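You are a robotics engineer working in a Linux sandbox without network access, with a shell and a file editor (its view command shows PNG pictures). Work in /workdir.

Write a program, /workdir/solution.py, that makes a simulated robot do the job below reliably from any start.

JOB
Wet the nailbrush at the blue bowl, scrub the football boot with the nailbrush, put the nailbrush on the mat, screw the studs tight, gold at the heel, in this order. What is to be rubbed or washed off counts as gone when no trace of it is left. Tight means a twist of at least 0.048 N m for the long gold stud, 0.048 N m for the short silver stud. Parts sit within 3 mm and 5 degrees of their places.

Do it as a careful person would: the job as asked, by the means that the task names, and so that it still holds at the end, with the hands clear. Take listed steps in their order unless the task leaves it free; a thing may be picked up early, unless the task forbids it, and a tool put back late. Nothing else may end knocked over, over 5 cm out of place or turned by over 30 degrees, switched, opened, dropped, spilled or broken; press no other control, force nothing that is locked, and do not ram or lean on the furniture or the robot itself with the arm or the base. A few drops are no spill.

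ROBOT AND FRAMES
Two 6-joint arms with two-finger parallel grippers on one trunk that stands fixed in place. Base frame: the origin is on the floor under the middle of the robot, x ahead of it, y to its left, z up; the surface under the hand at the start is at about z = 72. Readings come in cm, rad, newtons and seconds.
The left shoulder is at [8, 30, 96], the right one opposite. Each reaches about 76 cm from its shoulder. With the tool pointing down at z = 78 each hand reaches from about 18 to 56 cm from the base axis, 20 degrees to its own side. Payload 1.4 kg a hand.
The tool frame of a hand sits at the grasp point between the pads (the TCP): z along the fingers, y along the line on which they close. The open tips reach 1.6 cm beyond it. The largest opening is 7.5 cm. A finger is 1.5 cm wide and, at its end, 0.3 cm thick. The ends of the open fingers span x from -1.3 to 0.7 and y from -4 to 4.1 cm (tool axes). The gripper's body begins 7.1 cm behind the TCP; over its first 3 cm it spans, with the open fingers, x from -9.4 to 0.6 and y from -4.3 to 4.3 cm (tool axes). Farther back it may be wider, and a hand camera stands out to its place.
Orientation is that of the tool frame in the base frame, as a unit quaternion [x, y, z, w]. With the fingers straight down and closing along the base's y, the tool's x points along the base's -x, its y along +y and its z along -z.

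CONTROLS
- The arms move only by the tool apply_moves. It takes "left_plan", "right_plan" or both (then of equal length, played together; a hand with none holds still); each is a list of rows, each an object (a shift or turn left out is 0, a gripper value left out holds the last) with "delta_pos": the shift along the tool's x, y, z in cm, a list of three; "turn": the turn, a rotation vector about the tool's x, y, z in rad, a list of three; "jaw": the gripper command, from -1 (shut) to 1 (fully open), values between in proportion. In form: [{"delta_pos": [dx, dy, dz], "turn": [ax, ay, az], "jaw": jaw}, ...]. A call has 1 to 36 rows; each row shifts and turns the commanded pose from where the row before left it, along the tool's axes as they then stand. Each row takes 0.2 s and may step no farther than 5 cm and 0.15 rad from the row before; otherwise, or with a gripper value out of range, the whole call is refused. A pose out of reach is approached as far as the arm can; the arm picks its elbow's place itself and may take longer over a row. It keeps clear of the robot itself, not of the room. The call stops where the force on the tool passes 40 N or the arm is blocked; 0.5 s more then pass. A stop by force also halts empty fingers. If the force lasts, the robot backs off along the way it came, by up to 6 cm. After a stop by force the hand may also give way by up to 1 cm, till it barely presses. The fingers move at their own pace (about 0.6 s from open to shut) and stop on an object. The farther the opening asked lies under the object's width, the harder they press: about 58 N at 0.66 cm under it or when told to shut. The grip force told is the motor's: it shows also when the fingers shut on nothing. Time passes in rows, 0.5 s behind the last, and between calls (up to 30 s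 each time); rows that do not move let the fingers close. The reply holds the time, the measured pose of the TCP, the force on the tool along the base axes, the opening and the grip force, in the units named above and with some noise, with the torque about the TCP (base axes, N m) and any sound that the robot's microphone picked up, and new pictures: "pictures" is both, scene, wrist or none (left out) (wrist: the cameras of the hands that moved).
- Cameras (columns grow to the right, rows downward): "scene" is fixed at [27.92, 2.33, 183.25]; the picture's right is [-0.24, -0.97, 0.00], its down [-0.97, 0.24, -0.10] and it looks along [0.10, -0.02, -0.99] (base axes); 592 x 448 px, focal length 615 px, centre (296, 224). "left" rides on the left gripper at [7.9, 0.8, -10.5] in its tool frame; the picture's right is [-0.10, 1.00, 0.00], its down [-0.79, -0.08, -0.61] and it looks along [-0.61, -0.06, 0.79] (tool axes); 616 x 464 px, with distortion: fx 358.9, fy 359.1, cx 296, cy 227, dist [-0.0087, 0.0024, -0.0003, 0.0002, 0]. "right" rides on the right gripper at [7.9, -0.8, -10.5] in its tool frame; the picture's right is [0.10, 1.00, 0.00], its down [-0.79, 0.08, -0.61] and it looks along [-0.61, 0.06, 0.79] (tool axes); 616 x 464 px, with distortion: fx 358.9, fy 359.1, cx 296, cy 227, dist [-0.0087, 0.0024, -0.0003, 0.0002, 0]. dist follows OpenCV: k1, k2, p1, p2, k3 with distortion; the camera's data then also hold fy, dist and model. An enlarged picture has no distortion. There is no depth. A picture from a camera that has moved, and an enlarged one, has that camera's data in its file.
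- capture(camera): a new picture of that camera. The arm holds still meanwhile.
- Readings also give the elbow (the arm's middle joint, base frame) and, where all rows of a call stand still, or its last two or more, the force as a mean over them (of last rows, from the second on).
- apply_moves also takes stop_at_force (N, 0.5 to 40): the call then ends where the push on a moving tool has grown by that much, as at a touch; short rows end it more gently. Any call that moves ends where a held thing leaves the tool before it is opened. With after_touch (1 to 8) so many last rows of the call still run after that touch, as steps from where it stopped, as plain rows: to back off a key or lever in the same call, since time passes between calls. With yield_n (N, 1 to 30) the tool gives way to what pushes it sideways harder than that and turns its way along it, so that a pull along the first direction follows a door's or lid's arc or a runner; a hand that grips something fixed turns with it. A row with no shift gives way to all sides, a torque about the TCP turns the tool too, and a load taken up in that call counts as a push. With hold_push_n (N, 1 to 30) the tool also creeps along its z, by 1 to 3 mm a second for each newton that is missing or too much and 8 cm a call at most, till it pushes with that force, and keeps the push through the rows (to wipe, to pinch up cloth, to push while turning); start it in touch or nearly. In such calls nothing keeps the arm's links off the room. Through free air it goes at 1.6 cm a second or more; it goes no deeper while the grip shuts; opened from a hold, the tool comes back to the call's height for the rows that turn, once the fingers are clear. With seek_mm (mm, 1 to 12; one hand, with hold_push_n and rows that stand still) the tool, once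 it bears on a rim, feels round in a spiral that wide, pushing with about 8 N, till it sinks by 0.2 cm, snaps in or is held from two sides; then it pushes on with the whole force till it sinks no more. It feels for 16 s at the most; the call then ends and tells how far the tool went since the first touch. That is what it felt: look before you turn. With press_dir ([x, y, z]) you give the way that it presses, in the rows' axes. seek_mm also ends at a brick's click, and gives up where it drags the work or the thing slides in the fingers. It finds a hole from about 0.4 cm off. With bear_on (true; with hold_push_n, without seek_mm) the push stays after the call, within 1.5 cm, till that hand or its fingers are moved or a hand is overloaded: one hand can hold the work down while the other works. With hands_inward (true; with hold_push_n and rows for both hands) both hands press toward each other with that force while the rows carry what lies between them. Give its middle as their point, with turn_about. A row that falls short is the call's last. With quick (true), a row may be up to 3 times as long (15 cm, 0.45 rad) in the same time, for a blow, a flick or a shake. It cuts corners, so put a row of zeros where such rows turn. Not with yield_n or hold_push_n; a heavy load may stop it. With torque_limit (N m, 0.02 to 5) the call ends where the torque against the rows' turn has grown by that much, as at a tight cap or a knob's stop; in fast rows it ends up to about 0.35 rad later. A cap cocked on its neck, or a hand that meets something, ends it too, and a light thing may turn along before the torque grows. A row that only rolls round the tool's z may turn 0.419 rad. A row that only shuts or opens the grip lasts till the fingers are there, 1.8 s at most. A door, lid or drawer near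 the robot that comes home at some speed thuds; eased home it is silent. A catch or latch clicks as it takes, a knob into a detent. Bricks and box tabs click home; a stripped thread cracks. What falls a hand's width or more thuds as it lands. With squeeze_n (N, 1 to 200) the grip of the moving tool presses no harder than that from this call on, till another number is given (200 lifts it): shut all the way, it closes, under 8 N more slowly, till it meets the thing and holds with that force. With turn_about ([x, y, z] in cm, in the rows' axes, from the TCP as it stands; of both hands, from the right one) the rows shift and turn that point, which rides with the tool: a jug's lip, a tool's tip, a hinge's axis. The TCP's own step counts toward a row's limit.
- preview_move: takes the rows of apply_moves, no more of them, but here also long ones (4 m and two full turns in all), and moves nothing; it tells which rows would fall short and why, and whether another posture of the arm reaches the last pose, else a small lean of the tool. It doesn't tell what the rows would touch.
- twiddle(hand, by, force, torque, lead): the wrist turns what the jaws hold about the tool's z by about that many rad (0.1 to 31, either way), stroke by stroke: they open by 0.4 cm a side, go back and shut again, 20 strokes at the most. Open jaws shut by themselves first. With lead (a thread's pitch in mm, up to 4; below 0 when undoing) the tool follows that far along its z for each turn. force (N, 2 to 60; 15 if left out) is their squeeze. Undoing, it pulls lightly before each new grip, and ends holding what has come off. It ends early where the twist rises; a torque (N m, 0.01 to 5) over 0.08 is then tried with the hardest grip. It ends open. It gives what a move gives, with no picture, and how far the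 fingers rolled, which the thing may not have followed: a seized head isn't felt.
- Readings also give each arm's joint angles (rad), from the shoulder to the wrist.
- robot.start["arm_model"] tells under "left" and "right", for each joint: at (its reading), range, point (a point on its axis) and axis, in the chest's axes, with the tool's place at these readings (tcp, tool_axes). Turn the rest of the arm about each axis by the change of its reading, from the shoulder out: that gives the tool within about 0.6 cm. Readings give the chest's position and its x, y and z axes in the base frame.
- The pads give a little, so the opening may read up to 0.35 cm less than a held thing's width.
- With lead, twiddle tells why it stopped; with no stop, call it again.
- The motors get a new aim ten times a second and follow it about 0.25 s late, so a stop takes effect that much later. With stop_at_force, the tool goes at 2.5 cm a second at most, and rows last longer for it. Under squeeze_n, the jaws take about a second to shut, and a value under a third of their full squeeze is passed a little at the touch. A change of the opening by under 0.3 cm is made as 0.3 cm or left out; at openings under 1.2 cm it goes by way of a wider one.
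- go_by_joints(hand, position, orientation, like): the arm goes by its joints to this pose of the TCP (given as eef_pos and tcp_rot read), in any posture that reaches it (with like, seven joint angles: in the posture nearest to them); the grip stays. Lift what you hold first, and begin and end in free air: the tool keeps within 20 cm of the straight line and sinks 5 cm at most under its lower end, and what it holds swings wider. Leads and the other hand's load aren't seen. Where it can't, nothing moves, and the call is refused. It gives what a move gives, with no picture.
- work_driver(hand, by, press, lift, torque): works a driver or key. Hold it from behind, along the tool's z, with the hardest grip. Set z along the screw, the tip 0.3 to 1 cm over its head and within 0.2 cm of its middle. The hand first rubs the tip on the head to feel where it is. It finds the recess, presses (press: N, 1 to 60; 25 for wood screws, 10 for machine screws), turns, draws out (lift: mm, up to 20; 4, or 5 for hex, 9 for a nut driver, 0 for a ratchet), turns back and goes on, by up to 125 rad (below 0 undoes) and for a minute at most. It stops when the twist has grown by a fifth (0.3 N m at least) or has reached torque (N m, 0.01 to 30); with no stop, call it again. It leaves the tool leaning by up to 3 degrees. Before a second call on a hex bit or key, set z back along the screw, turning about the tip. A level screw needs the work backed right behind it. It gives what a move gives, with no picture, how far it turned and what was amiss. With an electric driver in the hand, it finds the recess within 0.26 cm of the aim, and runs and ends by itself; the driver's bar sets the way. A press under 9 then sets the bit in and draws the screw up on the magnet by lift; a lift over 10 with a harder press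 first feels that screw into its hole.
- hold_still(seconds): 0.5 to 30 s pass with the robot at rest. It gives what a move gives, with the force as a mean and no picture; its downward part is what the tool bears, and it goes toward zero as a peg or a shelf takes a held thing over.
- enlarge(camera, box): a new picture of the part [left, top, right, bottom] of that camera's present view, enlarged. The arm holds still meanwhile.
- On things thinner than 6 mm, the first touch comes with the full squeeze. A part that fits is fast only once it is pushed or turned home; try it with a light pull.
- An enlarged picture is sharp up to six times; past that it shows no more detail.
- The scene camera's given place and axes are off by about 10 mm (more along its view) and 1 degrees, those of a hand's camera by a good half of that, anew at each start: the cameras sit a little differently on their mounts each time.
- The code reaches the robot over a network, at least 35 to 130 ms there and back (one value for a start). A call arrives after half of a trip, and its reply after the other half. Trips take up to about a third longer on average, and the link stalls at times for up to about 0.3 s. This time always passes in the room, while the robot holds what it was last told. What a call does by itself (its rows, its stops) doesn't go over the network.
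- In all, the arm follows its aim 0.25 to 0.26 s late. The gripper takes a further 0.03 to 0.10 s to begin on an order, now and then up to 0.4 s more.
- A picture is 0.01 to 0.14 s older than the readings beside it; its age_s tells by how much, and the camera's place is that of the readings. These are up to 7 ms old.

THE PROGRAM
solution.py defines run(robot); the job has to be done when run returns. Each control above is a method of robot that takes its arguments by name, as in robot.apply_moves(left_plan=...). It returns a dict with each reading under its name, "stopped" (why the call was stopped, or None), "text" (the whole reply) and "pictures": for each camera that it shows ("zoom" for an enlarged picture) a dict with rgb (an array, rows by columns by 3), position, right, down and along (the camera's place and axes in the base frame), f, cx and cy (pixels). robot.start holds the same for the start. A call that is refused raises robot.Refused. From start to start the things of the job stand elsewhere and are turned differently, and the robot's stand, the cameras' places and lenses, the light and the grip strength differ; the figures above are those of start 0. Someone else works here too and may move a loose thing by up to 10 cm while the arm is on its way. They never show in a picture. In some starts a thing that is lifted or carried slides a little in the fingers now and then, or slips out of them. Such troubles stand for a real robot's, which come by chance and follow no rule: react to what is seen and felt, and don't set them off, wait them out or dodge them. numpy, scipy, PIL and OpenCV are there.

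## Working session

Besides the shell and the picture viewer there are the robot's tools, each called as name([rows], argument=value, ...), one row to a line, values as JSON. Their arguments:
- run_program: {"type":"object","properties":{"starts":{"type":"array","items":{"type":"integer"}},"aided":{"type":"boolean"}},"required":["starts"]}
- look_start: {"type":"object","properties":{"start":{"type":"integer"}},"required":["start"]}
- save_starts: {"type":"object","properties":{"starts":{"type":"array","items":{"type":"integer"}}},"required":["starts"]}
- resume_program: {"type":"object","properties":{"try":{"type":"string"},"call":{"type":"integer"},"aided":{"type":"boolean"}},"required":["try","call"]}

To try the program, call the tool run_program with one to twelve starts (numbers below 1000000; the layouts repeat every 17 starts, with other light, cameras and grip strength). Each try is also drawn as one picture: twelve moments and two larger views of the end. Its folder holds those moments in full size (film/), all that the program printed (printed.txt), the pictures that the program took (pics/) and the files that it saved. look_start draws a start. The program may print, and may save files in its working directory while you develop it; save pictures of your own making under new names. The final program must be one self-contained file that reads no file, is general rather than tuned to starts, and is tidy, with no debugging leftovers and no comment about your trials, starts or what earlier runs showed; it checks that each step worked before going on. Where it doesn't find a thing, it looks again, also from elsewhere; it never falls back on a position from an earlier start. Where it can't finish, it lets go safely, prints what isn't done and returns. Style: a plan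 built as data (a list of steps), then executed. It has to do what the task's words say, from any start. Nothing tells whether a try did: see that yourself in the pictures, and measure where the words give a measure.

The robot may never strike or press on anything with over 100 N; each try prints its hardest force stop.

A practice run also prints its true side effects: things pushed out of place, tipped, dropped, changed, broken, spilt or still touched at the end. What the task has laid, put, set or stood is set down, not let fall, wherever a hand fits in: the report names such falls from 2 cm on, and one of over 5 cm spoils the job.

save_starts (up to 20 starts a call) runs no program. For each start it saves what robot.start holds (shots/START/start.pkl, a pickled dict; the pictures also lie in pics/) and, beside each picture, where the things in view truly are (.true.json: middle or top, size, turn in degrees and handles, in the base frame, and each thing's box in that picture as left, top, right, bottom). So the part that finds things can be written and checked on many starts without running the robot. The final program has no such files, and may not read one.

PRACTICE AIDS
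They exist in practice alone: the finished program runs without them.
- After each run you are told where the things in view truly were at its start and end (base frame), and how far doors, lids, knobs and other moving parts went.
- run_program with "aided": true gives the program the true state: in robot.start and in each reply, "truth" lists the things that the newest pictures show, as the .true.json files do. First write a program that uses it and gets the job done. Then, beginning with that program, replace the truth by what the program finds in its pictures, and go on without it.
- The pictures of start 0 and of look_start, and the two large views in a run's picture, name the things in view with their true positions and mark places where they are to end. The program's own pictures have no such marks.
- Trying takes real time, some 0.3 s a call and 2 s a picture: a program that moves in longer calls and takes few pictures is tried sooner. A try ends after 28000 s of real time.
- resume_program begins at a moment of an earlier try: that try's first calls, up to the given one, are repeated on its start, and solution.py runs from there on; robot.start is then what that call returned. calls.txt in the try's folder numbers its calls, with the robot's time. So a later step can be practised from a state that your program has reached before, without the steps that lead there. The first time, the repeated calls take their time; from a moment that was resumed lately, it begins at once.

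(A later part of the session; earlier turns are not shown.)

```bash
cd /workdir; cat src/p1*.py src/p2*.py
```

```text
import collections
import copy
import heapq
import itertools

import cv2
import numpy as np
from scipy import ndimage
from scipy.linalg import block_diag
from scipy.optimize import least_squares
from scipy.spatial.transform import Rotation

UP = np.array([0.0, 0.0, 1.0])
DEG = np.pi / 180


class Trouble(Exception):
    """A step could not be done."""


class Stopped(Trouble):
    """The robot ended a move early."""


# ---------------------------------------------------------------- geometry

def unit(v):
    v = np.asarray(v, float)
    return v / np.linalg.norm(v, axis=-1, keepdims=True)


def wrap(angle, period=2 * np.pi):
    return (angle + period / 2) % period - period / 2


def spin(axis, angle):
    """Rotation matrices about one unit axis, for one angle or an array of them."""
    x, y, z = axis
    k = np.array([[0, -z, y], [z, 0, -x], [-y, x, 0]], float)
    a = np.asarray(angle, float)[..., None, None]
    return np.eye(3) + np.sin(a) * k + (1 - np.cos(a)) * (k @ k)


def from_vector(v):
    return Rotation.from_rotvec(v).as_matrix()


def to_vector(R):
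    return Rotation.from_matrix(R).as_rotvec()


def attitude(yaw, lean):
    """Tool axes with a level closing line; lean > 0 points the fingers toward yaw, camera underneath."""
    return spin(UP, yaw) @ spin((0, -1, 0), lean) @ np.diag([-1.0, 1.0, -1.0])


def heading(v):
    return np.arctan2(v[..., 1], v[..., 0])


def level(yaw):
    yaw = np.asarray(yaw, float)
    return np.stack([np.cos(yaw), np.sin(yaw), 0 * yaw], -1)


def between(a, b, step=4.0, turn=0.13, about=(0, 0, 0)):
    """Poses after a up to b; the tool point `about` goes in a straight line."""
    (p0, R0), (p1, R1) = a, b
    s0, s1 = p0 + R0 @ about, p1 + R1 @ about
    v = to_vector(R0.T @ R1)
    n = max(1, int(np.ceil(max(np.linalg.norm(s1 - s0) / step, np.linalg.norm(v) / turn))))
    t = np.arange(1, n + 1)[:, None] / n
    R = R0 @ from_vector(t * v)
    return list(zip(s0 + t * (s1 - s0) - R @ about, R))


def stack(poses):
    return np.array([p for p, _ in poses]), np.array([R for _, R in poses])


def hidden(points, eye, solid):
    """Which points a convex solid (plane normals, offsets) hides from the eye."""
    normals, offsets = solid
    outside, rate = points @ normals.T - offsets, (eye - points) @ normals.T
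    t = -outside / np.where(abs(rate) < 1e-9, 1e-9, rate)
    return np.where(rate < 0, t, 0).max(1).clip(0) < np.where(rate >= 0, t, 1).min(1).clip(None, 1)


def block(pose, low, high):
    """A box as a convex solid."""
    normals = np.vstack([pose[1].T, -pose[1].T])
    return normals, normals @ pose[0] + np.r_[high, -np.asarray(low)]


# ---------------------------------------------------------------- cameras

class View:
    """A picture with the pose and lens of its camera, and the solids that hide parts of it."""

    def __init__(self, picture, pose=None, solids=()):
        self.rgb, self.solids = picture["rgb"], list(solids)
        self.focal = np.array([picture["f"], picture.get("fy", picture["f"])])
        self.centre = np.array([picture["cx"], picture["cy"]])
        self.dist = np.array(picture.get("dist", np.zeros(5)), float)
        u, _, vt = np.linalg.svd(np.array([picture[k] for k in ("right", "down", "along")], float).T)
        self.p, self.R = pose or (np.array(picture["position"], float), u @ vt)
        self.size = np.array(self.rgb.shape[1::-1])

    def _bend(self, xy):
        r2 = np.minimum((xy ** 2).sum(-1, keepdims=True), 2.0)
        return 1 + self.dist[0] * r2 + self.dist[1] * r2 ** 2

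    def pixels(self, points):
        d = (np.asarray(points, float) - self.p) @ self.R
        xy = d[..., :2] / np.maximum(d[..., 2:], 0.1)
        return xy * self._bend(xy) * self.focal + self.centre

    def slopes(self, pixels):
        xy = (np.asarray(pixels, float) - self.centre) / self.focal
        return xy / self._bend(xy)

    def rays(self, pixels):
        xy = self.slopes(pixels)
        return unit(np.concatenate([xy, np.ones_like(xy[..., :1])], -1)) @ self.R.T

    def on_plane(self, pixels, z):
        d = self.rays(pixels)
        return self.p + d * (z - self.p[2]) / np.minimum(d[..., 2:], -1e-3)

    def inside(self, pixels, border=0):
        return ((pixels >= border) & (pixels <= self.size - 1 - border)).all(-1)

    def shows(self, points, solids=()):
        keep = self.inside(self.pixels(points), 3) & ((points - self.p) @ self.R[:, 2] > 1)
        for solid in (*self.solids, *solids):
            keep[keep] = ~hidden(points[keep], self.p, solid)
        return keep

    def colours(self, points, grain):
        """Colours at a sheet of points that lie `grain` cm apart."""
        blur = np.clip(0.4 * grain * self.focal[0] / np.linalg.norm(points.mean((0, 1)) - self.p), 0.5, 2.5)
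        at = self.pixels(points).astype(np.float32)
        return cv2.remap(cv2.GaussianBlur(self.rgb.astype(np.float32), (0, 0), blur), at[..., 0], at[..., 1],
                         cv2.INTER_LINEAR, borderMode=cv2.BORDER_REPLICATE)

    def scale(self, point):
        """Pixels per cm at a point."""
        return self.focal[0] / ((point - self.p) @ self.R[:, 2])


# ---------------------------------------------------------------- arm kinematics

class Chain:
    """Nominal kinematics: a swivel, three parallel joints and a two-axis wrist."""

    def __init__(self, model, chest):
        self.index = [i for i, (lo, hi) in enumerate(model["range"]) if hi > lo]
        self.home = np.array(model["at"])[self.index]
        self.range = np.array(model["range"])[self.index]
        self.points = np.array(model["point"])[self.index] + chest
        self.axes = unit(np.array(model["axis"])[self.index])
        self.tcp = np.array(model["tcp"]) + chest
        u, _, vt = np.linalg.svd(np.array(model["tool_axes"]).T)
        self.tool = u @ vt
        P, A = self.points, self.axes
        self.wrist = P[4] + A[4] * ((P[5] - P[4]) @ A[4])
        self.out = np.cross(A[1], UP)

    def forward(self, q):
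        """TCP, tool axes, joint points and joint axes; q may hold many postures."""
        q = np.asarray(q, float)
        R, t = np.eye(3), np.zeros(3)
        points, axes = [], []
        for i, (point, axis) in enumerate(zip(self.points, self.axes)):
            place = R @ point + t
            R = R @ spin(axis, q[..., i] - self.home[i])
            t = place - R @ point
            points.append(place + 0 * t)
            axes.append(R @ axis)
        return R @ self.tcp + t, R @ self.tool, np.stack(points, -2), np.stack(axes, -2)

    def jacobian(self, q, about=(0, 0, 0)):
        p, R, points, axes = self.forward(q)
        return np.vstack([np.cross(axes, p + R @ about - points).T, axes.T])

    def inverse(self, p, R):
        """Joint angles with the elbow up; NaN where the pose is out of reach."""
        P, A = self.points, self.axes

        def flat(v):
            return v @ self.out + 1j * v[..., 2]

        def swept(axis, a, b):
            return np.arctan2(np.cross(a, b) @ axis, (a * b).sum(-1) - (a @ axis) * (b @ axis))

        wrist = p + R @ (self.tool.T @ (self.wrist - self.tcp))
        swivel = swept(A[0], self.wrist - P[0], wrist - P[0])
        back = spin(A[0], -swivel)
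        rest = back @ R @ self.tool.T
        roll_axis = rest @ A[5]
        side = np.cross(A[4], A[5]) @ A[1]
        yaw = (np.arcsin(np.clip(roll_axis @ A[1], -1, 1)) - np.arcsin(A[5] @ A[1])) * np.sign(side)
        yawed = spin(A[4], yaw)
        pitch = swept(A[1], yawed @ A[5], roll_axis)
        pitched = spin(A[1], pitch)
        roll = swept(A[5], A[4], np.swapaxes(pitched @ yawed, -1, -2) @ rest @ A[4])
        wrist = (back @ (wrist - P[0])[..., None])[..., 0] + P[0]
        span = flat(wrist - pitched @ (self.wrist - P[3]) - P[1])
        upper, fore = flat(P[2] - P[1]), flat(P[3] - P[2])
        cosine = (abs(span) ** 2 - abs(upper) ** 2 - abs(fore) ** 2) / (2 * abs(upper) * abs(fore))
        fold = np.where(abs(cosine) < 1, np.arccos(np.clip(cosine, -1, 1)), np.nan)
        elbow = fold + np.angle(fore / upper)
        shoulder = np.angle((upper + fore * np.exp(-1j * elbow)) * np.conj(span))
        return self.home + np.stack([swivel, shoulder, elbow, wrap(pitch - shoulder - elbow), yaw, roll], -1)

    def margin(self, q):
        """How far (rad) a posture is from the joints' ends and from the stretched elbow."""
        P = self.points
        straight = self.home[2] - np.arccos(unit(P[2] - P[1]) @ unit(P[3] - P[2]))
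        room = np.minimum(q - self.range[:, 0], self.range[:, 1] - q) - [0, 0, 0, 0, 0.15, 0]
        return np.nan_to_num(np.minimum(room.min(-1), (q[..., 2] - straight - 0.3) / 4), nan=-1.0)

    def shoulder_load(self, q):
        """Rough gravity torque (N m) at the shoulder."""
        _, _, P, A = self.forward(q)
        lever = ((P - P[..., 1:2, :]) * np.cross(A[..., 1:2, :], UP)).sum(-1)
        return 0.098 * (1.1 * lever[..., 2] + 0.5 * lever[..., 3] + 1.4 * lever[..., 5])


# ---------------------------------------------------------------- one soft arm with its camera

TIP = np.array([0.55, 0.0, 1.5])          # fingertip corner that the hand camera sees, tool frame
TIP_HALF = 0.13                           # from the pad to the middle of that corner
FULL_OPENING = 7.5
BACKLASH = np.array([0.17, 0.06, 0.04, 0.04, 0.1, 0.08]) * DEG
STICKING = np.array([2.2, 3.0, 3.0, 3.0, 2.5, 2.5]) * 1e-3
GIVE = 1 / np.array([80, 80, 80, 15, 10, 10])      # rad per N m
# Unknowns of the calibration: joint zeros, foot shift, camera shift, camera turn, sag, backlash.
SPREAD = np.r_[[0.04] * 6, [2.0] * 3, [0.8] * 3, [0.012] * 3, 0.0005, [0.0008] * 6]


def hand_solids(pose, opening):
    """The palm and the fingers as convex solids, for what they hide from a camera."""
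    solids = [block(pose, (-9.6, -6, -12), (0.8, 6, -5.0))]
    for side in (-1, 1):
        normals = np.array([[0, -side, 0], [0, side, 0.42], [0, 0, 1], [1, 0, 0.03], [-1, 0, 0.7], [0, 0, -1]])
        offsets = np.array([0.03 - opening / 2, opening / 2 + 1.1, 1.68, 0.72, 2.1, 5.1])
        normals = normals @ pose[1].T
        solids.append((normals, offsets + normals @ pose[0]))
    return solids


class Arm:
    """Moves the true fingertips through true poses, in spite of friction and wrong joint zeros."""

    def __init__(self, robot, side):
        self.robot, self.side = robot, side
        start = robot.start
        self.chain = Chain(start["arm_model"][side], np.array(start["chest position"]))
        self.base = self.chain.points[0]
        self.error = np.zeros(len(SPREAD))
        self.friction = np.array([[5.0, 2.4, 18.0, 13.0, 11.0, 11.0], [5.0, 2.2, 14.0, 13.0, 11.0, 11.0]]) * 1e-3
        self.sense = np.zeros(6)
        self.sightings = []
        self.tips = self.held = None
        self.jaw, self.astray = 1.0, False
        self.q = self.chain.home
        self._read(start)
        self.aim = self.q.copy()
        view = View(start["pictures"][side])
        p, R = self.chain.forward(self.q)[:2]
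        self.mount = R.T @ (view.p - p), R.T @ view.R
        self.lens = view
        self.brightest = np.zeros(view.rgb.shape[:2], np.uint8)

    # -- model

    def _read(self, reply):
        self.reply = reply
        q = np.array(reply[self.side + "_joint angles"])[self.chain.index]
        J = self.chain.jacobian(q)[:3]
        miss = np.array(reply[self.side + "_eef_pos"]) - self.chain.forward(q)[0]
        q = q + J.T @ np.linalg.solve(J @ J.T + 500 * np.eye(3), miss)
        self.moved, self.q = q - self.q, q
        self.opening = reply[self.side + "_opening"]
        self.force = np.array(reply.get(self.side + "_mean force", reply[self.side + "_contact_force"]))
        return reply

    def _bias(self, q, sense, error):
        bias = error[:6] - (BACKLASH + error[16:]) * sense + 0 * q
        bias[..., 1] += error[15] * (self.chain.shoulder_load(q) - 8)
        return bias

    def pose_at(self, q, sense=0.0, error=None):
        error = self.error if error is None else error
        p, R = self.chain.forward(q + self._bias(q, sense, error))[:2]
        return p + error[6:9], R

    def pose(self):
        return self.pose_at(self.q, self.sense)

    def joints(self, p, R):
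        """Motor angles that put the true tool at a pose (backlash aside)."""
        q = self.chain.inverse(p - self.error[6:9], R)
        return q - self._bias(q, 0.0, self.error)

    def camera(self, pose=None, error=None):
        """Pose of the hand camera for a pose of the tool; in the tool's own frame without one."""
        error = self.error if error is None else error
        p, R = pose or (np.zeros(3), np.eye(3))
        return p + R @ (self.mount[0] + error[9:12]), R @ self.mount[1] @ from_vector(error[12:15])

    def calibrate(self):
        """Fit the arm's and the camera's errors to all landmarks seen so far and to the fingertips."""
        seen = self.sightings[-24:] + self.sightings[:-24][:12]
        q, sense = np.array([s[0] for s in seen]), np.array([s[1] for s in seen])

        def slopes(points, p, R):
            d = (points - p) @ R
            return (d[:, :2] / d[:, 2:]).ravel()

        whiten = []
        for (_, _, points, _, noise), p, R in zip(seen, *self.camera(self.pose_at(q, sense))):
            here = slopes(points, p, R)
            play = [slopes(points, p + d, R) - here for d in 0.035 * np.eye(3)]
            play += [slopes(points, p, from_vector(d) @ R) - here for d in 0.0015 * np.eye(3)]
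            spread = np.array(play).T @ np.array(play) + noise ** 2 * np.eye(len(here))
            whiten.append(np.linalg.inv(np.linalg.cholesky(spread)))
        tips = TIP + np.outer([-1, 1], [0, FULL_OPENING / 2 + TIP_HALF, 0])

        def misfit(x):
            error = x * SPREAD
            cameras = zip(*self.camera(self.pose_at(q, sense, error), error))
            parts = [w @ (slopes(s[2], *c) - s[3].ravel()) for w, s, c in zip(whiten, seen, cameras)]
            if self.tips is not None:
                parts.append((slopes(tips, *self.camera(None, error)) - self.tips.ravel()) / 0.0005)
            return np.concatenate(parts + [x])

        fit = least_squares(misfit, self.error / SPREAD, loss="soft_l1", f_scale=2.5, max_nfev=15)
        self.error = fit.x * SPREAD
        return float(np.sqrt(np.mean(fit.fun ** 2)))

    # -- pictures

    def view(self, picture):
        return View(picture, self.camera(self.pose()), hand_solids(self.pose(), self.opening))

    def solids(self):
        """Boxes round the hand and the links, for what they hide from the scene camera."""
        pose, joints = self.pose(), self.chain.forward(self.q)[2]
        solids = [block(pose, (-9.6, -6, -19), (1, 6, 1.7)), block(pose, (0, -2.5, -14), (10, 2.5, -9))]
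        for a, b in zip(joints[1:4], joints[2:5]):
            R = Rotation.align_vectors([unit(b - a)], [UP])[0].as_matrix()
            solids.append(block((a, R), (-5, -5, -4), (5, 5, np.linalg.norm(b - a) + 4)))
        return solids

    def in_view(self, points):
        """Which points of the tool frame the hand camera shows, with room to spare."""
        self.lens.p, self.lens.R = self.camera()
        rows, columns = np.mgrid[:self.lens.size[1]:8, :self.lens.size[0]:8]
        far = self.lens.p + 30 * self.lens.rays(np.stack([columns.ravel(), rows.ravel()], -1))
        solids = hand_solids((np.zeros(3), np.eye(3)), self.opening) + ([self.held.solid()] if self.held else [])
        free = ndimage.binary_erosion(self.lens.shows(far, solids).reshape(rows.shape), iterations=2)
        at = np.clip(np.round(self.lens.pixels(points) / 8).astype(int), 0, np.array(free.shape[::-1]) - 1)
        return free[at[..., 1], at[..., 0]]

    def look(self):
        view = self.view(self.robot.capture(camera=self.side)["pictures"][self.side])
        if self.opening > FULL_OPENING - 0.1:
            self.brightest = np.maximum(self.brightest, view.rgb.max(2))
        if self.held:
            view.solids.append(self.load().solid())
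        return view

    def load(self):
        return self.held.carried(self.pose())

    def zoom(self, point, width):
        """An enlarged picture about `width` cm wide around a point."""
        self.lens.p, self.lens.R = self.camera(self.pose())
        size = self.lens.size
        half = size / 2 * np.clip(width * self.lens.scale(point) / size[0], 1 / 6, 1.0)
        middle = np.clip(self.lens.pixels(point), half, size - half)
        box = [float(v) for v in np.r_[middle - half, middle + half]]
        return self.view(self.robot.enlarge(camera=self.side, box=box)["pictures"]["zoom"])

    # -- motion

    def _drag(self, q, sense):
        """How far the aim has to lead each joint to keep it moving."""
        drag = np.where(sense < 0, self.friction[0], self.friction[1]) * sense
        drag[..., 1] *= np.maximum(self.chain.shoulder_load(q), 3.0)
        return drag

    def _rows(self, aims, jaws):
        rows, last = [], self.chain.forward(self.aim)[:2]
        for pose, jaw in zip(zip(*self.chain.forward(np.array(aims))[:2]), jaws):
            for p, R in between(last, pose, 4.9, 0.148):
                rows.append({"delta_pos": (last[1].T @ (p - last[0])).tolist(),
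                             "turn": to_vector(last[1].T @ R).tolist(), "jaw": float(jaw)})
                last = p, R
        return rows

    def send(self, aims, jaws=None, **options):
        """Play motor aims, one to a row."""
        jaws = [self.jaw] * len(aims) if jaws is None else jaws
        rows = self._rows(aims, jaws)
        for first in range(0, len(rows), 36):
            reply = self._read(self.robot.apply_moves(**{self.side + "_plan": rows[first:first + 36]}, **options))
            if reply["stopped"]:
                self.aim, self.jaw, self.astray = self.q.copy(), jaws[-1], True
                raise Stopped(reply["stopped"])
        self.aim, self.jaw = np.array(aims[-1]), jaws[-1]
        ahead = (self.aim - self.q) / (0.6 * self._drag(self.q, np.ones(6)))
        self.sense = np.where(abs(self.moved) > 0.001, np.clip(ahead, -1, 1), self.sense)

    def aims(self, path):
        """Motor aims that lead the joints through a row of postures."""
        if not (self.chain.margin(path) > -0.02).all():
            raise Trouble(f"the {self.side} arm cannot reach there")
        lash = BACKLASH + self.error[16:]
        sense, last, aims = self.sense, self.q - lash * self.sense, []
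        for q in path:
            sense = np.clip(sense + (q - last) / 0.002, -1, 1)
            aims.append(q + lash * sense + self._drag(q, sense))
            last = q
        return list(np.clip(aims, self.chain.range[:, 0] + 0.003, self.chain.range[:, 1] - 0.003))

    def follow(self, poses, rest=1, jaws=None, **options):
        aims = self.aims(self.joints(*stack(poses)))
        self.send(aims + aims[-1:] * rest, jaws and list(jaws) + jaws[-1:] * rest, **options)

    def push(self, poses, forces, about):
        """Go through poses while the tool point `about` pushes with a force (N) at each."""
        path = self.joints(*stack(poses))
        give = [GIVE * (force @ self.chain.jacobian(q, about)[:3]) / 100 for q, force in zip(path, forces)]
        self.send(list(np.clip(np.add(self.aims(path), give), *(self.chain.range + [0.003, -0.003]).T)))

    def line(self, pose, step=4.0, turn=0.13, about=(0, 0, 0), **options):
        self.follow(between(self.pose(), pose, step, turn, about), **options)

    def set_opening(self, width, rest=2, **options):
        self.jaw = float(np.clip(2 * width / FULL_OPENING - 1, -1, 1))
        self.send([self.aim] * rest, **options)

    def rise(self, height, step=1.2):
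        """Go up, or where the arm cannot, as nearly up as it can."""
        p, R = self.pose()
        inward = unit((self.base - p) * [1, 1, 0])
        for way in (UP, UP + 0.5 * inward, UP - 0.5 * inward, UP - R[:, 2], UP + inward, UP - inward, 0.5 * UP):
            poses = between((p, R), (p + height * way, R), step)
            if (self.chain.margin(self.joints(*stack(poses))) > -0.02).all():
                return self.follow(poses)

    def resync(self):
        """Make the robot's aim and the one kept here the same again; in free air only."""
        self.aim = np.clip(self.q, self.chain.range[:, 0] + 0.01, self.chain.range[:, 1] - 0.01)
        p, R = self.chain.forward(self.aim)[:2]
        like = np.zeros(7)
        like[self.chain.index] = self.aim
        self._read(self.robot.go_by_joints(hand=self.side, position=p.tolist(), like=like.tolist(),
                                           orientation=Rotation.from_matrix(R).as_quat().tolist()))
        self.astray = False

    def back_off(self):
        """Get free after a stop: a little up, then in step with the robot again."""
        self.rise(3)
        self.resync()

    def nudge(self, miss, about, weight):
        """A small correction by as few joints as will do, since each of them sticks and slips."""
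        A, b = weight @ self.chain.jacobian(self.q, about), weight @ miss
        best = (b @ b * 0.8, np.zeros(6))
        doubt = STICKING + 0.5 * BACKLASH
        for used in itertools.product((False, True), repeat=6):
            used, step = np.array(used), np.zeros(6)
            if used.any():
                B = A[:, used]
                step[used] = np.linalg.solve(B.T @ B + 2 * np.eye(used.sum()), B.T @ b)
                cost = ((A @ step - b) ** 2).sum() + 0.3 * ((B * doubt[used]) ** 2).sum()
                best = min(best, (cost, step), key=lambda c: c[0])
        step = best[1]
        if not step.any():
            return False
        sense = np.where(step != 0, np.sign(step), self.sense)
        lead = self._drag(self.q, sense)
        stuck = (sense * (self.aim - self.q) > 0.6 * abs(lead)) & (abs(self.moved) < 0.0007)
        lead = np.where(stuck, sense * np.maximum(abs(lead), abs(self.aim - self.q)), lead)
        step = step + (BACKLASH + self.error[16:]) * (sense - self.sense)
        self.send([self.q + np.where(step != 0, step + lead, 0.2 * lead)] * 2)
        return True

    def relax(self, rest=1, **options):
        """Take the lead off the joints, so that they do not creep on."""
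        self.send([self.q + 0.2 * self._drag(self.q, self.sense)] * rest, **options)

    def settle(self, pose, about=(0, 0, 0), within=(0.1, 0.1, 0.1), axes=np.eye(3), tries=6):
        """Bring the tool point `about` to its place in a pose, within tolerances along the given axes."""
        weight = np.zeros((6, 6))
        weight[:3, :3], weight[3:, 3:] = (axes * (0.1 / np.array(within))).T, np.diag([2.5, 2.5, 2.0])
        for attempt in range(tries + 1):
            p, R = self.pose()
            miss = np.r_[pose[0] - p + (pose[1] - R) @ about, to_vector(pose[1] @ R.T)]
            if abs(weight @ miss).max() < 0.1:
                return True
            if attempt == tries or not self.nudge(miss, about, weight):
                return False
```

```bash
cd /workdir; cat src/p3*.py src/p4*.py
```

```text
# ---------------------------------------------------------------- the boot on its board

# Sizes of the workpiece, from the middle of the sole; y runs toward the heel.
SOCKETS = np.array([[2.01, 9.57, 0], [-2.07, 9.57, 0], [3.32, -2.88, 0],
                    [-2.94, -2.88, 0], [2.50, -8.55, 0], [-2.97, -8.55, 0]])
RACK, BOARD, TABLE = -12.6, -13.5, -14.4
RACK_HOLES = np.array([[-12.5, y, RACK] for y in np.arange(-12.5, 13, 5)])


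def dark_spots(view, scale):
    """Middles of small black holes in a light surface that shows `scale` pixels to the cm."""
    shrink = min(1.0, 22 / scale)
    value = cv2.GaussianBlur(view.rgb.astype(np.float32), (0, 0), 0.6 / shrink).max(2)
    value = cv2.resize(value, None, fx=shrink, fy=shrink, interpolation=cv2.INTER_LINEAR)
    light = cv2.morphologyEx(value, cv2.MORPH_CLOSE, cv2.getStructuringElement(cv2.MORPH_ELLIPSE, (25, 25)))
    _, labels, stats, _ = cv2.connectedComponentsWithStats(((value < 0.45 * light) & (light > 110)).astype(np.uint8))
    spots = []
    for i, (x, y, w, h, area) in enumerate(stats):
        if not (4 <= area <= 400 and view.inside(np.array([[x, y], [x + w, y + h]]), 5).all()):
            continue
        box = np.s_[y - 4:y + h + 4, x - 4:x + w + 4]
        blob = (labels[box] == i).astype(np.uint8)
        near, far = cv2.dilate(blob, np.ones((5, 5))), cv2.dilate(blob, np.ones((7, 7)))
        rim = value[box][far > near]
        if rim.min() > 90 and rim.std() < 0.13 * rim.mean() and value[box].min() < 0.8 * rim.min():
            weight = np.clip((0.9 - value[box] / np.median(rim)) / 0.5, 0, 1) * near
            spots.append(np.array(ndimage.center_of_mass(weight)[::-1]) + (x - 4, y - 4))
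    return (np.array(spots).reshape(-1, 2) + 0.5) / shrink - 0.5


def camera_fit(view, points, slopes):
    """Camera pose that fits landmarks best, and the largest miss in pixels."""
    def miss(x):
        d = (points - view.p - x[:3]) @ (from_vector(x[3:]) @ view.R)
        return np.r_[(d[:, :2] / d[:, 2:] - slopes).ravel() * view.focal[0], x[:3] * 0.03, x[3:]]

    fit = least_squares(miss, np.zeros(6), method="lm")
    return (view.p + fit.x[:3], from_vector(fit.x[3:]) @ view.R), abs(fit.fun[:-6]).max()


def match_pattern(pattern, found, fits):
    """Lay a flat pattern on found points; `fits(factor, shift)` says which layings are allowed."""
    model, spots = pattern @ [1, 1j], found @ [1, 1j]
    best = (np.inf, None)
    for (i, j), (a, b) in itertools.product(itertools.combinations(range(len(model)), 2),
                                            itertools.permutations(range(len(spots)), 2)):
        factor = (spots[a] - spots[b]) / (model[i] - model[j])
        laid = spots[a] + factor * (model - model[i])
        if fits(factor, (laid - model).mean()):
            gaps = abs(laid[:, None] - spots)
            cost = np.minimum(gaps.min(1), 0.9).sum()
            if cost < best[0]:
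                best = cost, np.where(gaps.min(1) < 0.9, gaps.argmin(1), -1)
    return best[1]


def finger_tips(arm):
    """Both open fingertips in the hand camera; the fingers are what stayed dark in every picture."""
    fine = cv2.resize(arm.brightest.astype(np.float32), None, fx=4, fy=4, interpolation=cv2.INTER_CUBIC)
    arm.lens.p, arm.lens.R = arm.camera()
    middle = 4 * arm.lens.pixels(TIP)[0]
    tips = []
    for side in (-1, 1):
        u, v = (4 * arm.lens.pixels(TIP + [0, side * FULL_OPENING / 2, 0])).astype(int)
        part = fine[v - 160:v + 280]
        labels = cv2.connectedComponents((part < (np.percentile(part[:, u - 200:u + 200], 70) + 50) / 2).astype(np.uint8))[1]
        root = labels[-1, u - 200:u + 200]
        if not root.any():
            return None
        rows, columns = np.nonzero(labels == np.bincount(root[root > 0]).argmax())
        height = np.where(side * (columns - middle) > 0, rows + side * 0.25 * columns, np.inf)
        top = height < height.min() + 12
        if not (150 < top.sum() < 520 and rows[top].min() > 0):
            return None
        tips.append((np.array([columns[top].mean(), rows[top].mean() + v - 160]) + 0.5) / 4 - 0.5)
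    return arm.lens.slopes(np.array(tips))


class Boot:
    """The boot, sole up, with the board and the stud rack that it is mounted with."""

    def __init__(self, middle, yaw):
        self.stand(middle, yaw)
        self.free = [True] * len(SOCKETS)

    def stand(self, middle, yaw):
        self.p, self.R, self.yaw = np.array(middle, float), spin(UP, yaw), yaw
        self.sockets = self.world(SOCKETS)
        self.holes = self.world(RACK_HOLES)

    def world(self, points):
        return self.p + np.asarray(points, float) @ self.R.T

    def local(self, points):
        return (points - self.p) @ self.R

    def sight(self, arm, view):
        """Note the sockets and rack holes in a wrist picture as landmarks for the arm's calibration."""
        spots = dark_spots(view, view.scale(self.p))
        if len(spots) < 4:
            return False
        slopes, sockets = view.slopes(spots), self.sockets[self.free]
        marks = np.vstack([sockets, self.holes])
        guess, fine = copy.copy(view), view.focal[0] / arm.lens.focal[0]
        if len(arm.sightings) < 3:
            size = np.linalg.norm(self.p - view.p)
            near = np.argsort(np.linalg.norm(spots - view.pixels(self.p), axis=1))[:16]
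            pairs = match_pattern(view.slopes(view.pixels(sockets)) * size, slopes[near] * size,
                                  lambda factor, shift: abs(factor - 1) < 0.22 and abs(shift) < 7)
            if pairs is None or (pairs >= 0).sum() < 5:
                return False
            (guess.p, guess.R), miss = camera_fit(view, sockets[pairs >= 0], slopes[near][pairs[pairs >= 0]])
            if miss > 1.0 * fine:
                return False
        gaps = np.linalg.norm(guess.pixels(marks)[:, None] - spots, axis=2)
        used = np.nonzero(gaps.min(1) < 13 * fine)[0]
        while len(used) >= 4:
            seen = slopes[gaps.argmin(1)[used]]
            (guess.p, guess.R), miss = camera_fit(view, marks[used], seen)
            if miss < 0.7 * fine:
                arm.sightings.append((arm.q, arm.sense, marks[used], seen, 0.15 / arm.lens.focal[0]))
                return True
            used = np.delete(used, np.linalg.norm(guess.slopes(guess.pixels(marks[used])) - seen, axis=1).argmax())
        return False


# ---------------------------------------------------------------- a stud and its outline

FLATS = 1.7                               # across the flats
CORNER = FLATS / np.sqrt(3)
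HEX = np.array([0, 0.05, 0.8, 0.9])        # heights of the underside, the flats' two ends and the cone's foot
HEX_RADII = np.array([0.94, CORNER, CORNER, 0.88])
PIN, PIN_RADIUS = 0.5, 0.245
CONES = {"gold": np.array([0.8, 0.36, 1.9, 0.21]),      # foot radius, tip radius, height, rounding
         "silver": np.array([0.8, 0.4, 1.5, 0.19])}
WASHER = (0.29, 0.754)                     # radii of a socket's hole and rim
HEX_NORMALS = level((np.arange(6) + 0.5) * np.pi / 3)


class Body:
    """A rigid thing of known shape; `score` tells how well its edges were last seen."""

    CENTRE = np.zeros(3)

    def __init__(self, p, R):
        self.p, self.R, self.score = np.array(p, float), R, 0.0

    @property
    def axis(self):
        return self.R[:, 2]

    @property
    def middle(self):
        return self.p + self.R @ self.CENTRE

    @property
    def tilt(self):
        return np.arccos(np.clip(self.axis[2], -1, 1))

    def placed(self, p, R):
        twin = copy.copy(self)
        twin.p, twin.R = p, R
        return twin

    def carried(self, pose):
        return self.placed(pose[0] + pose[1] @ self.p, pose[1] @ self.R)

    def holder(self, body):
        """Pose of a tool that holds this body (given in the tool's frame) where another one is."""
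        R = body.R @ self.R.T
        return body.p - R @ self.p, R

    def seen_from(self, pose):
        return self.placed((self.p - pose[0]) @ pose[1], pose[1].T @ self.R)


class Rings(Body):
    """Circles round one axis."""

    def __init__(self, p, radii):
        super().__init__(p, np.eye(3))
        self.radii = radii

    def edges(self, eye):
        around = level(np.arange(48) * np.pi / 24) @ self.R.T
        along = np.cross(self.axis, around)
        length = np.linalg.norm(np.cross(along, unit(eye - self.p)), axis=1) * np.pi / 24
        return (np.vstack([self.p + around * r for r in self.radii]), np.vstack([along] * len(self.radii)),
                np.concatenate([length * r for r in self.radii]))


class Stud(Body):
    """p is the middle of the hexagon's underside, z runs up the cone, x to a corner."""

    CENTRE = np.array([0, 0, 0.425])

    def __init__(self, kind, p, R):
        super().__init__(p, R)
        self.kind, self.sureness = kind, 0.0        # the score of the pictures that gave its distance

    @property
    def tip(self):
        return self.p - PIN * self.axis

    def solid(self):
        normals = np.vstack([HEX_NORMALS, UP, -UP]) @ self.R.T
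        return normals, normals @ self.p + np.r_[[FLATS / 2] * 6, CONES[self.kind][2], 0] + 0.05

    def spheres(self):
        return np.c_[self.p + np.outer([-0.25, 0.4, CONES[self.kind][2] - 0.55], self.axis), [0.25, 1.0, 0.6]]

    def hull(self):
        _, tip, height, rounding = CONES[self.kind]
        ring = level(np.arange(12) * np.pi / 6)
        return self.p + np.vstack([ring[::2] * CORNER, ring[::2] * CORNER + HEX[2] * UP, ring * PIN_RADIUS - PIN * UP,
                                   ring * (tip + rounding) + (height - 0.06) * UP]) @ self.R.T

    def edges(self, eye, count=6):
        """Points, directions and lengths of the edges that show from a viewpoint."""
        foot, tip, height, rounding = CONES[self.kind]
        eye = (eye - self.p) @ self.R
        t = ((np.arange(count) + 0.5) / count)[:, None]
        parts = []

        def segment(a, b, worth=1.0):
            parts.append((a + (0.08 + 0.84 * t) * (b - a), np.tile(unit(b - a), (count, 1)),
                          np.full(count, worth * np.linalg.norm(b - a) / count)))

        def arc(points, around, radius, keep, worth=1.0):
            parts.append((points[keep], np.cross(UP, around)[keep],
                          np.full(keep.sum(), worth * 2 * np.pi * radius / len(around))))

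        corners = level(np.arange(7) * np.pi / 3)
        rings = [corners * radius + z * UP for radius, z in zip(HEX_RADII, HEX)]
        facing = [np.full(6, eye[2] < 0)]
        for low, high in zip(rings, rings[1:]):
            facing.append((np.cross(low[1:] - low[:-1], (high - low)[:-1]) * (eye - low[:-1])).sum(1) > 0)
        facing.append(np.full(6, eye[2] > HEX[3]))
        for i in range(6):
            if facing[2][i] or facing[2][i - 1]:
                segment(rings[1][i], rings[2][i])
            for k, ring in enumerate(rings):
                if facing[k][i] or facing[k + 1][i]:
                    segment(ring[i], ring[i + 1], 0.5 if facing[k][i] and facing[k + 1][i] and k != 2 else 1.0)

        slope = np.arctan2(foot - tip - rounding, height - rounding - HEX[3])
        bend = tip * np.array([1, 0, 0]) + (height - rounding) * UP
        around = level((np.arange(5 * count) + 0.5) * 2 * np.pi / (5 * count))
        ray = unit(eye - HEX[3] * UP)
        away, side = np.hypot(*ray[:2]) + 1e-9, heading(ray)
        cosine = -np.tan(slope) * ray[2] / away
        for sign in (-1, 1):
            if abs(cosine) < 1:
                out = level(side + sign * np.arccos(cosine))
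                segment(out * foot + HEX[3] * UP,
                        out * (tip + rounding * np.cos(slope)) + (bend[2] + rounding * np.sin(slope)) * UP)
            out = level(side + sign * np.pi / 2) * PIN_RADIUS
            segment(out, out - (PIN - 0.06) * UP)
        rise = np.arctan(-(around @ ray) / (ray[2] + 1e-9))[:, None]
        arc(around * (tip + rounding * np.cos(rise)) + UP * (bend[2] + rounding * np.sin(rise)),
            around, tip + rounding, rise[:, 0] > slope)
        arc(around * foot + HEX[3] * UP, around, foot, (around @ ray) * np.cos(slope) + ray[2] * np.sin(slope) > 0.1, 0.5)
        arc(around * (PIN_RADIUS - 0.03) - (PIN - 0.02) * UP, around, PIN_RADIUS, (around @ ray) * ray[2] > 0.05)

        points, along, length = (np.concatenate(x) for x in zip(*parts))
        sides = around[::max(1, count // 3)] * np.cos(slope) + UP * np.sin(slope)
        body = (np.vstack([HEX_NORMALS, UP, -UP]), np.r_[[FLATS / 2] * 6, HEX[2], -HEX[1]] - 0.02)
        cone = (np.vstack([sides, UP, -UP]),
                np.r_[[foot * np.cos(slope) + HEX[3] * np.sin(slope)] * len(sides), height - 0.06, -HEX[2]] - 0.05)
        keep = ~hidden(points, eye, body) & ~hidden(points, eye, cone)
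        length = length * np.linalg.norm(np.cross(along, ray), axis=1)
        return self.p + points[keep] @ self.R.T, along[keep] @ self.R.T, length[keep]


class Sketch:
    """A close picture prepared for finding edges near a point; further `solids` may hide parts of it."""

    def __init__(self, view, point, solids=()):
        self.view, self.solids = view, solids
        self.scale = view.scale(point)
        self.tone = np.log(view.rgb.astype(np.float32) + 14)
        self.blurred = {}

    def image(self, blur):
        if blur not in self.blurred:
            self.blurred[blur] = cv2.GaussianBlur(self.tone, (0, 0), max(0.7, blur * self.scale))
        return self.blurred[blur]

    def visible(self, points):
        return self.view.shows(points, self.solids)

    def offsets(self, points, along, reach):
        """Across each edge: its direction, how far the nearest clear edge lies, and how clear that is."""
        across = unit(np.cross(points - self.view.p, along))
        s = np.linspace(-1.2, 1.2, 25) * reach
        strip = points[:, None, None] + s[:, None, None] * across[:, None, None] \
            + np.array([-0.05, 0, 0.05])[:, None] * along[:, None, None]
        at = self.view.pixels(strip).reshape(len(points), -1, 2).astype(np.float32)
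        tone = cv2.remap(self.image(reach / 10), at[..., 0], at[..., 1], cv2.INTER_LINEAR, borderMode=cv2.BORDER_REPLICATE)
        tone = tone.reshape(len(points), 25, 3, 3)
        jump = np.linalg.norm((tone[:, 4:] - tone[:, :-4]).mean(2), axis=2)
        peak = (jump[:, 1:-1] >= jump[:, :-2]) & (jump[:, 1:-1] >= jump[:, 2:])
        clear = jump[:, 1:-1] / (jump[:, 1:-1] + 0.2) * peak
        i = (clear * np.exp(-0.8 * (s[3:-3] / reach) ** 2)).argmax(1)
        rows = np.arange(len(points))
        a, b, c = (jump[rows, i + k] for k in range(3))
        fine = np.clip(0.5 * (a - c) / np.minimum(a - 2 * b + c, -1e-6), -0.5, 0.5)
        return across, s[3:-3][i] + fine * (s[1] - s[0]), clear[rows, i]


def refine(guess, sketches, reaches=(0.25, 0.25, 0.15, 0.15, 0.08, 0.08, 0.05, 0.05), loose=(0.3, 0.3), fixed=(0, 0, 0)):
    """Move a body's model onto the edges in the pictures, but not along the direction `fixed`.

    `loose` is the doubt (cm, rad) of the guess, in its own axes."""
    body = guess.placed(guess.p, guess.R)
    prior = block_diag(*[guess.R / np.square(doubt) @ guess.R.T for doubt in loose])
    prior[:3, :3] += 1e6 * np.outer(fixed, fixed)
    for reach in reaches:
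        H = prior
        g = prior @ np.r_[guess.middle - body.middle, to_vector(guess.R @ body.R.T)]
        support = total = 0.0
        for sketch in sketches:
            points, along, length = body.edges(sketch.view.p)
            keep = sketch.visible(points)
            if keep.sum() > 5:
                across, offset, clear = sketch.offsets(points[keep], along[keep], reach)
                fit = length[keep] * clear / (1 + (offset / (0.35 * reach)) ** 2)
                J = np.hstack([across, np.cross(points[keep] - body.middle, across)])
                weight = fit * 60 / reach ** 2
                H, g = H + (J.T * weight) @ J, g + (J.T * weight) @ offset
                support, total = support + fit.sum(), total + length[keep].sum()
        step = np.linalg.solve(H, g)
        middle, body.R = body.middle + step[:3], from_vector(step[3:]) @ body.R
        body.p = middle - body.R @ body.CENTRE
    body.score = support / (total + 2.0)
    return body


def search(guess, sketches, shifts=(0,), tilts=(0,), loose=(0.5, 0.2), reach=0.12, fixed=(0, 0, 0)):
    """The best of many fits, begun at shifts (cm) across the view and at tilts (rad) toward the camera."""
    across = sketches[0].view.R
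    starts = []
    for right, down, tilt in itertools.product(shifts[::2], shifts, tilts):
        R = spin(across[:, 0], tilt) @ guess.R
        starts.append(guess.placed(guess.middle + across @ [right, down, 0] - R @ guess.CENTRE, R))
    rough = sorted((refine(s, sketches, (reach, reach, 0.06), loose, fixed) for s in starts), key=lambda s: -s.score)
    return max((refine(s, sketches, (0.06, 0.05, 0.05, 0.04, 0.04), loose, fixed) for s in rough[:3]), key=lambda s: s.score)


def resting_poses(kind):
    """The ways in which a stud can lie on level ground, at every heading."""
    on_cone = 109 if kind == "gold" else 120
    for tilt, roll, span in ((0, 0, 60), (180, 0, 60), (35, 0, 360), (42, 30, 360), (90, 30, 360),
                             (on_cone, 30, 360), (on_cone + 7, 0, 360)):
        for yaw in np.arange(0, span, 15):
            stud = Stud(kind, np.zeros(3), spin(UP, yaw * DEG) @ spin((0, 1, 0), tilt * DEG) @ spin(UP, roll * DEG))
            stud.p = -stud.middle * [1, 1, 0] - stud.hull()[:, 2].min() * UP
            yield stud


def recognise(sketch, guesses, span=0.9, keep=8):
    """The guesses that fit a picture best, each slid across the view by up to `span` cm."""
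    view, grid = sketch.view, 16.0
    shrink = grid / sketch.scale
    tone = cv2.resize(sketch.image(0.025), None, fx=shrink * 2, fy=shrink * 2, interpolation=cv2.INTER_AREA)
    gx, gy = cv2.Sobel(tone, -1, 1, 0) / 4, cv2.Sobel(tone, -1, 0, 1) / 4
    maps, reach = [], int(span * grid)
    for angle in np.arange(12) * np.pi / 12:
        across = np.linalg.norm(gy * np.cos(angle) - gx * np.sin(angle), axis=2)
        along = np.linalg.norm(gx * np.cos(angle) + gy * np.sin(angle), axis=2)
        clear = np.clip(across - 1.5 * along, 0, None)
        clear = cv2.dilate(cv2.blur(clear / (clear + 0.15), (3, 3)), np.ones((3, 3)))
        maps.append(np.pad(cv2.resize(clear, None, fx=0.5, fy=0.5, interpolation=cv2.INTER_AREA), reach))
    windows = np.lib.stride_tricks.sliding_window_view(np.array(maps), (2 * reach + 1,) * 2, (1, 2))
    found = []
    for stud in guesses:
        points, along, length = stud.edges(view.p, 4)
        at = view.pixels(points)
        bins = np.round(heading(view.pixels(points + 0.05 * along) - at) * 12 / np.pi).astype(int) % 12
        u, v = np.clip(np.round((at + 0.5) * shrink - 0.5).astype(int), 0, np.array(windows.shape[2:0:-1]) - 1).T
        length = length * sketch.visible(points)
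        score = np.tensordot(length, windows[bins, v, u], 1) / (length.sum() + 4)
        row, column = np.unravel_index(score.argmax(), score.shape)
        moved = stud.placed(stud.p + view.R[:, :2] @ [column - reach, row - reach] / grid, stud.R)
        moved.score = score.max()
        found.append(moved)
    return sorted(found, key=lambda s: -s.score)[:keep]
```

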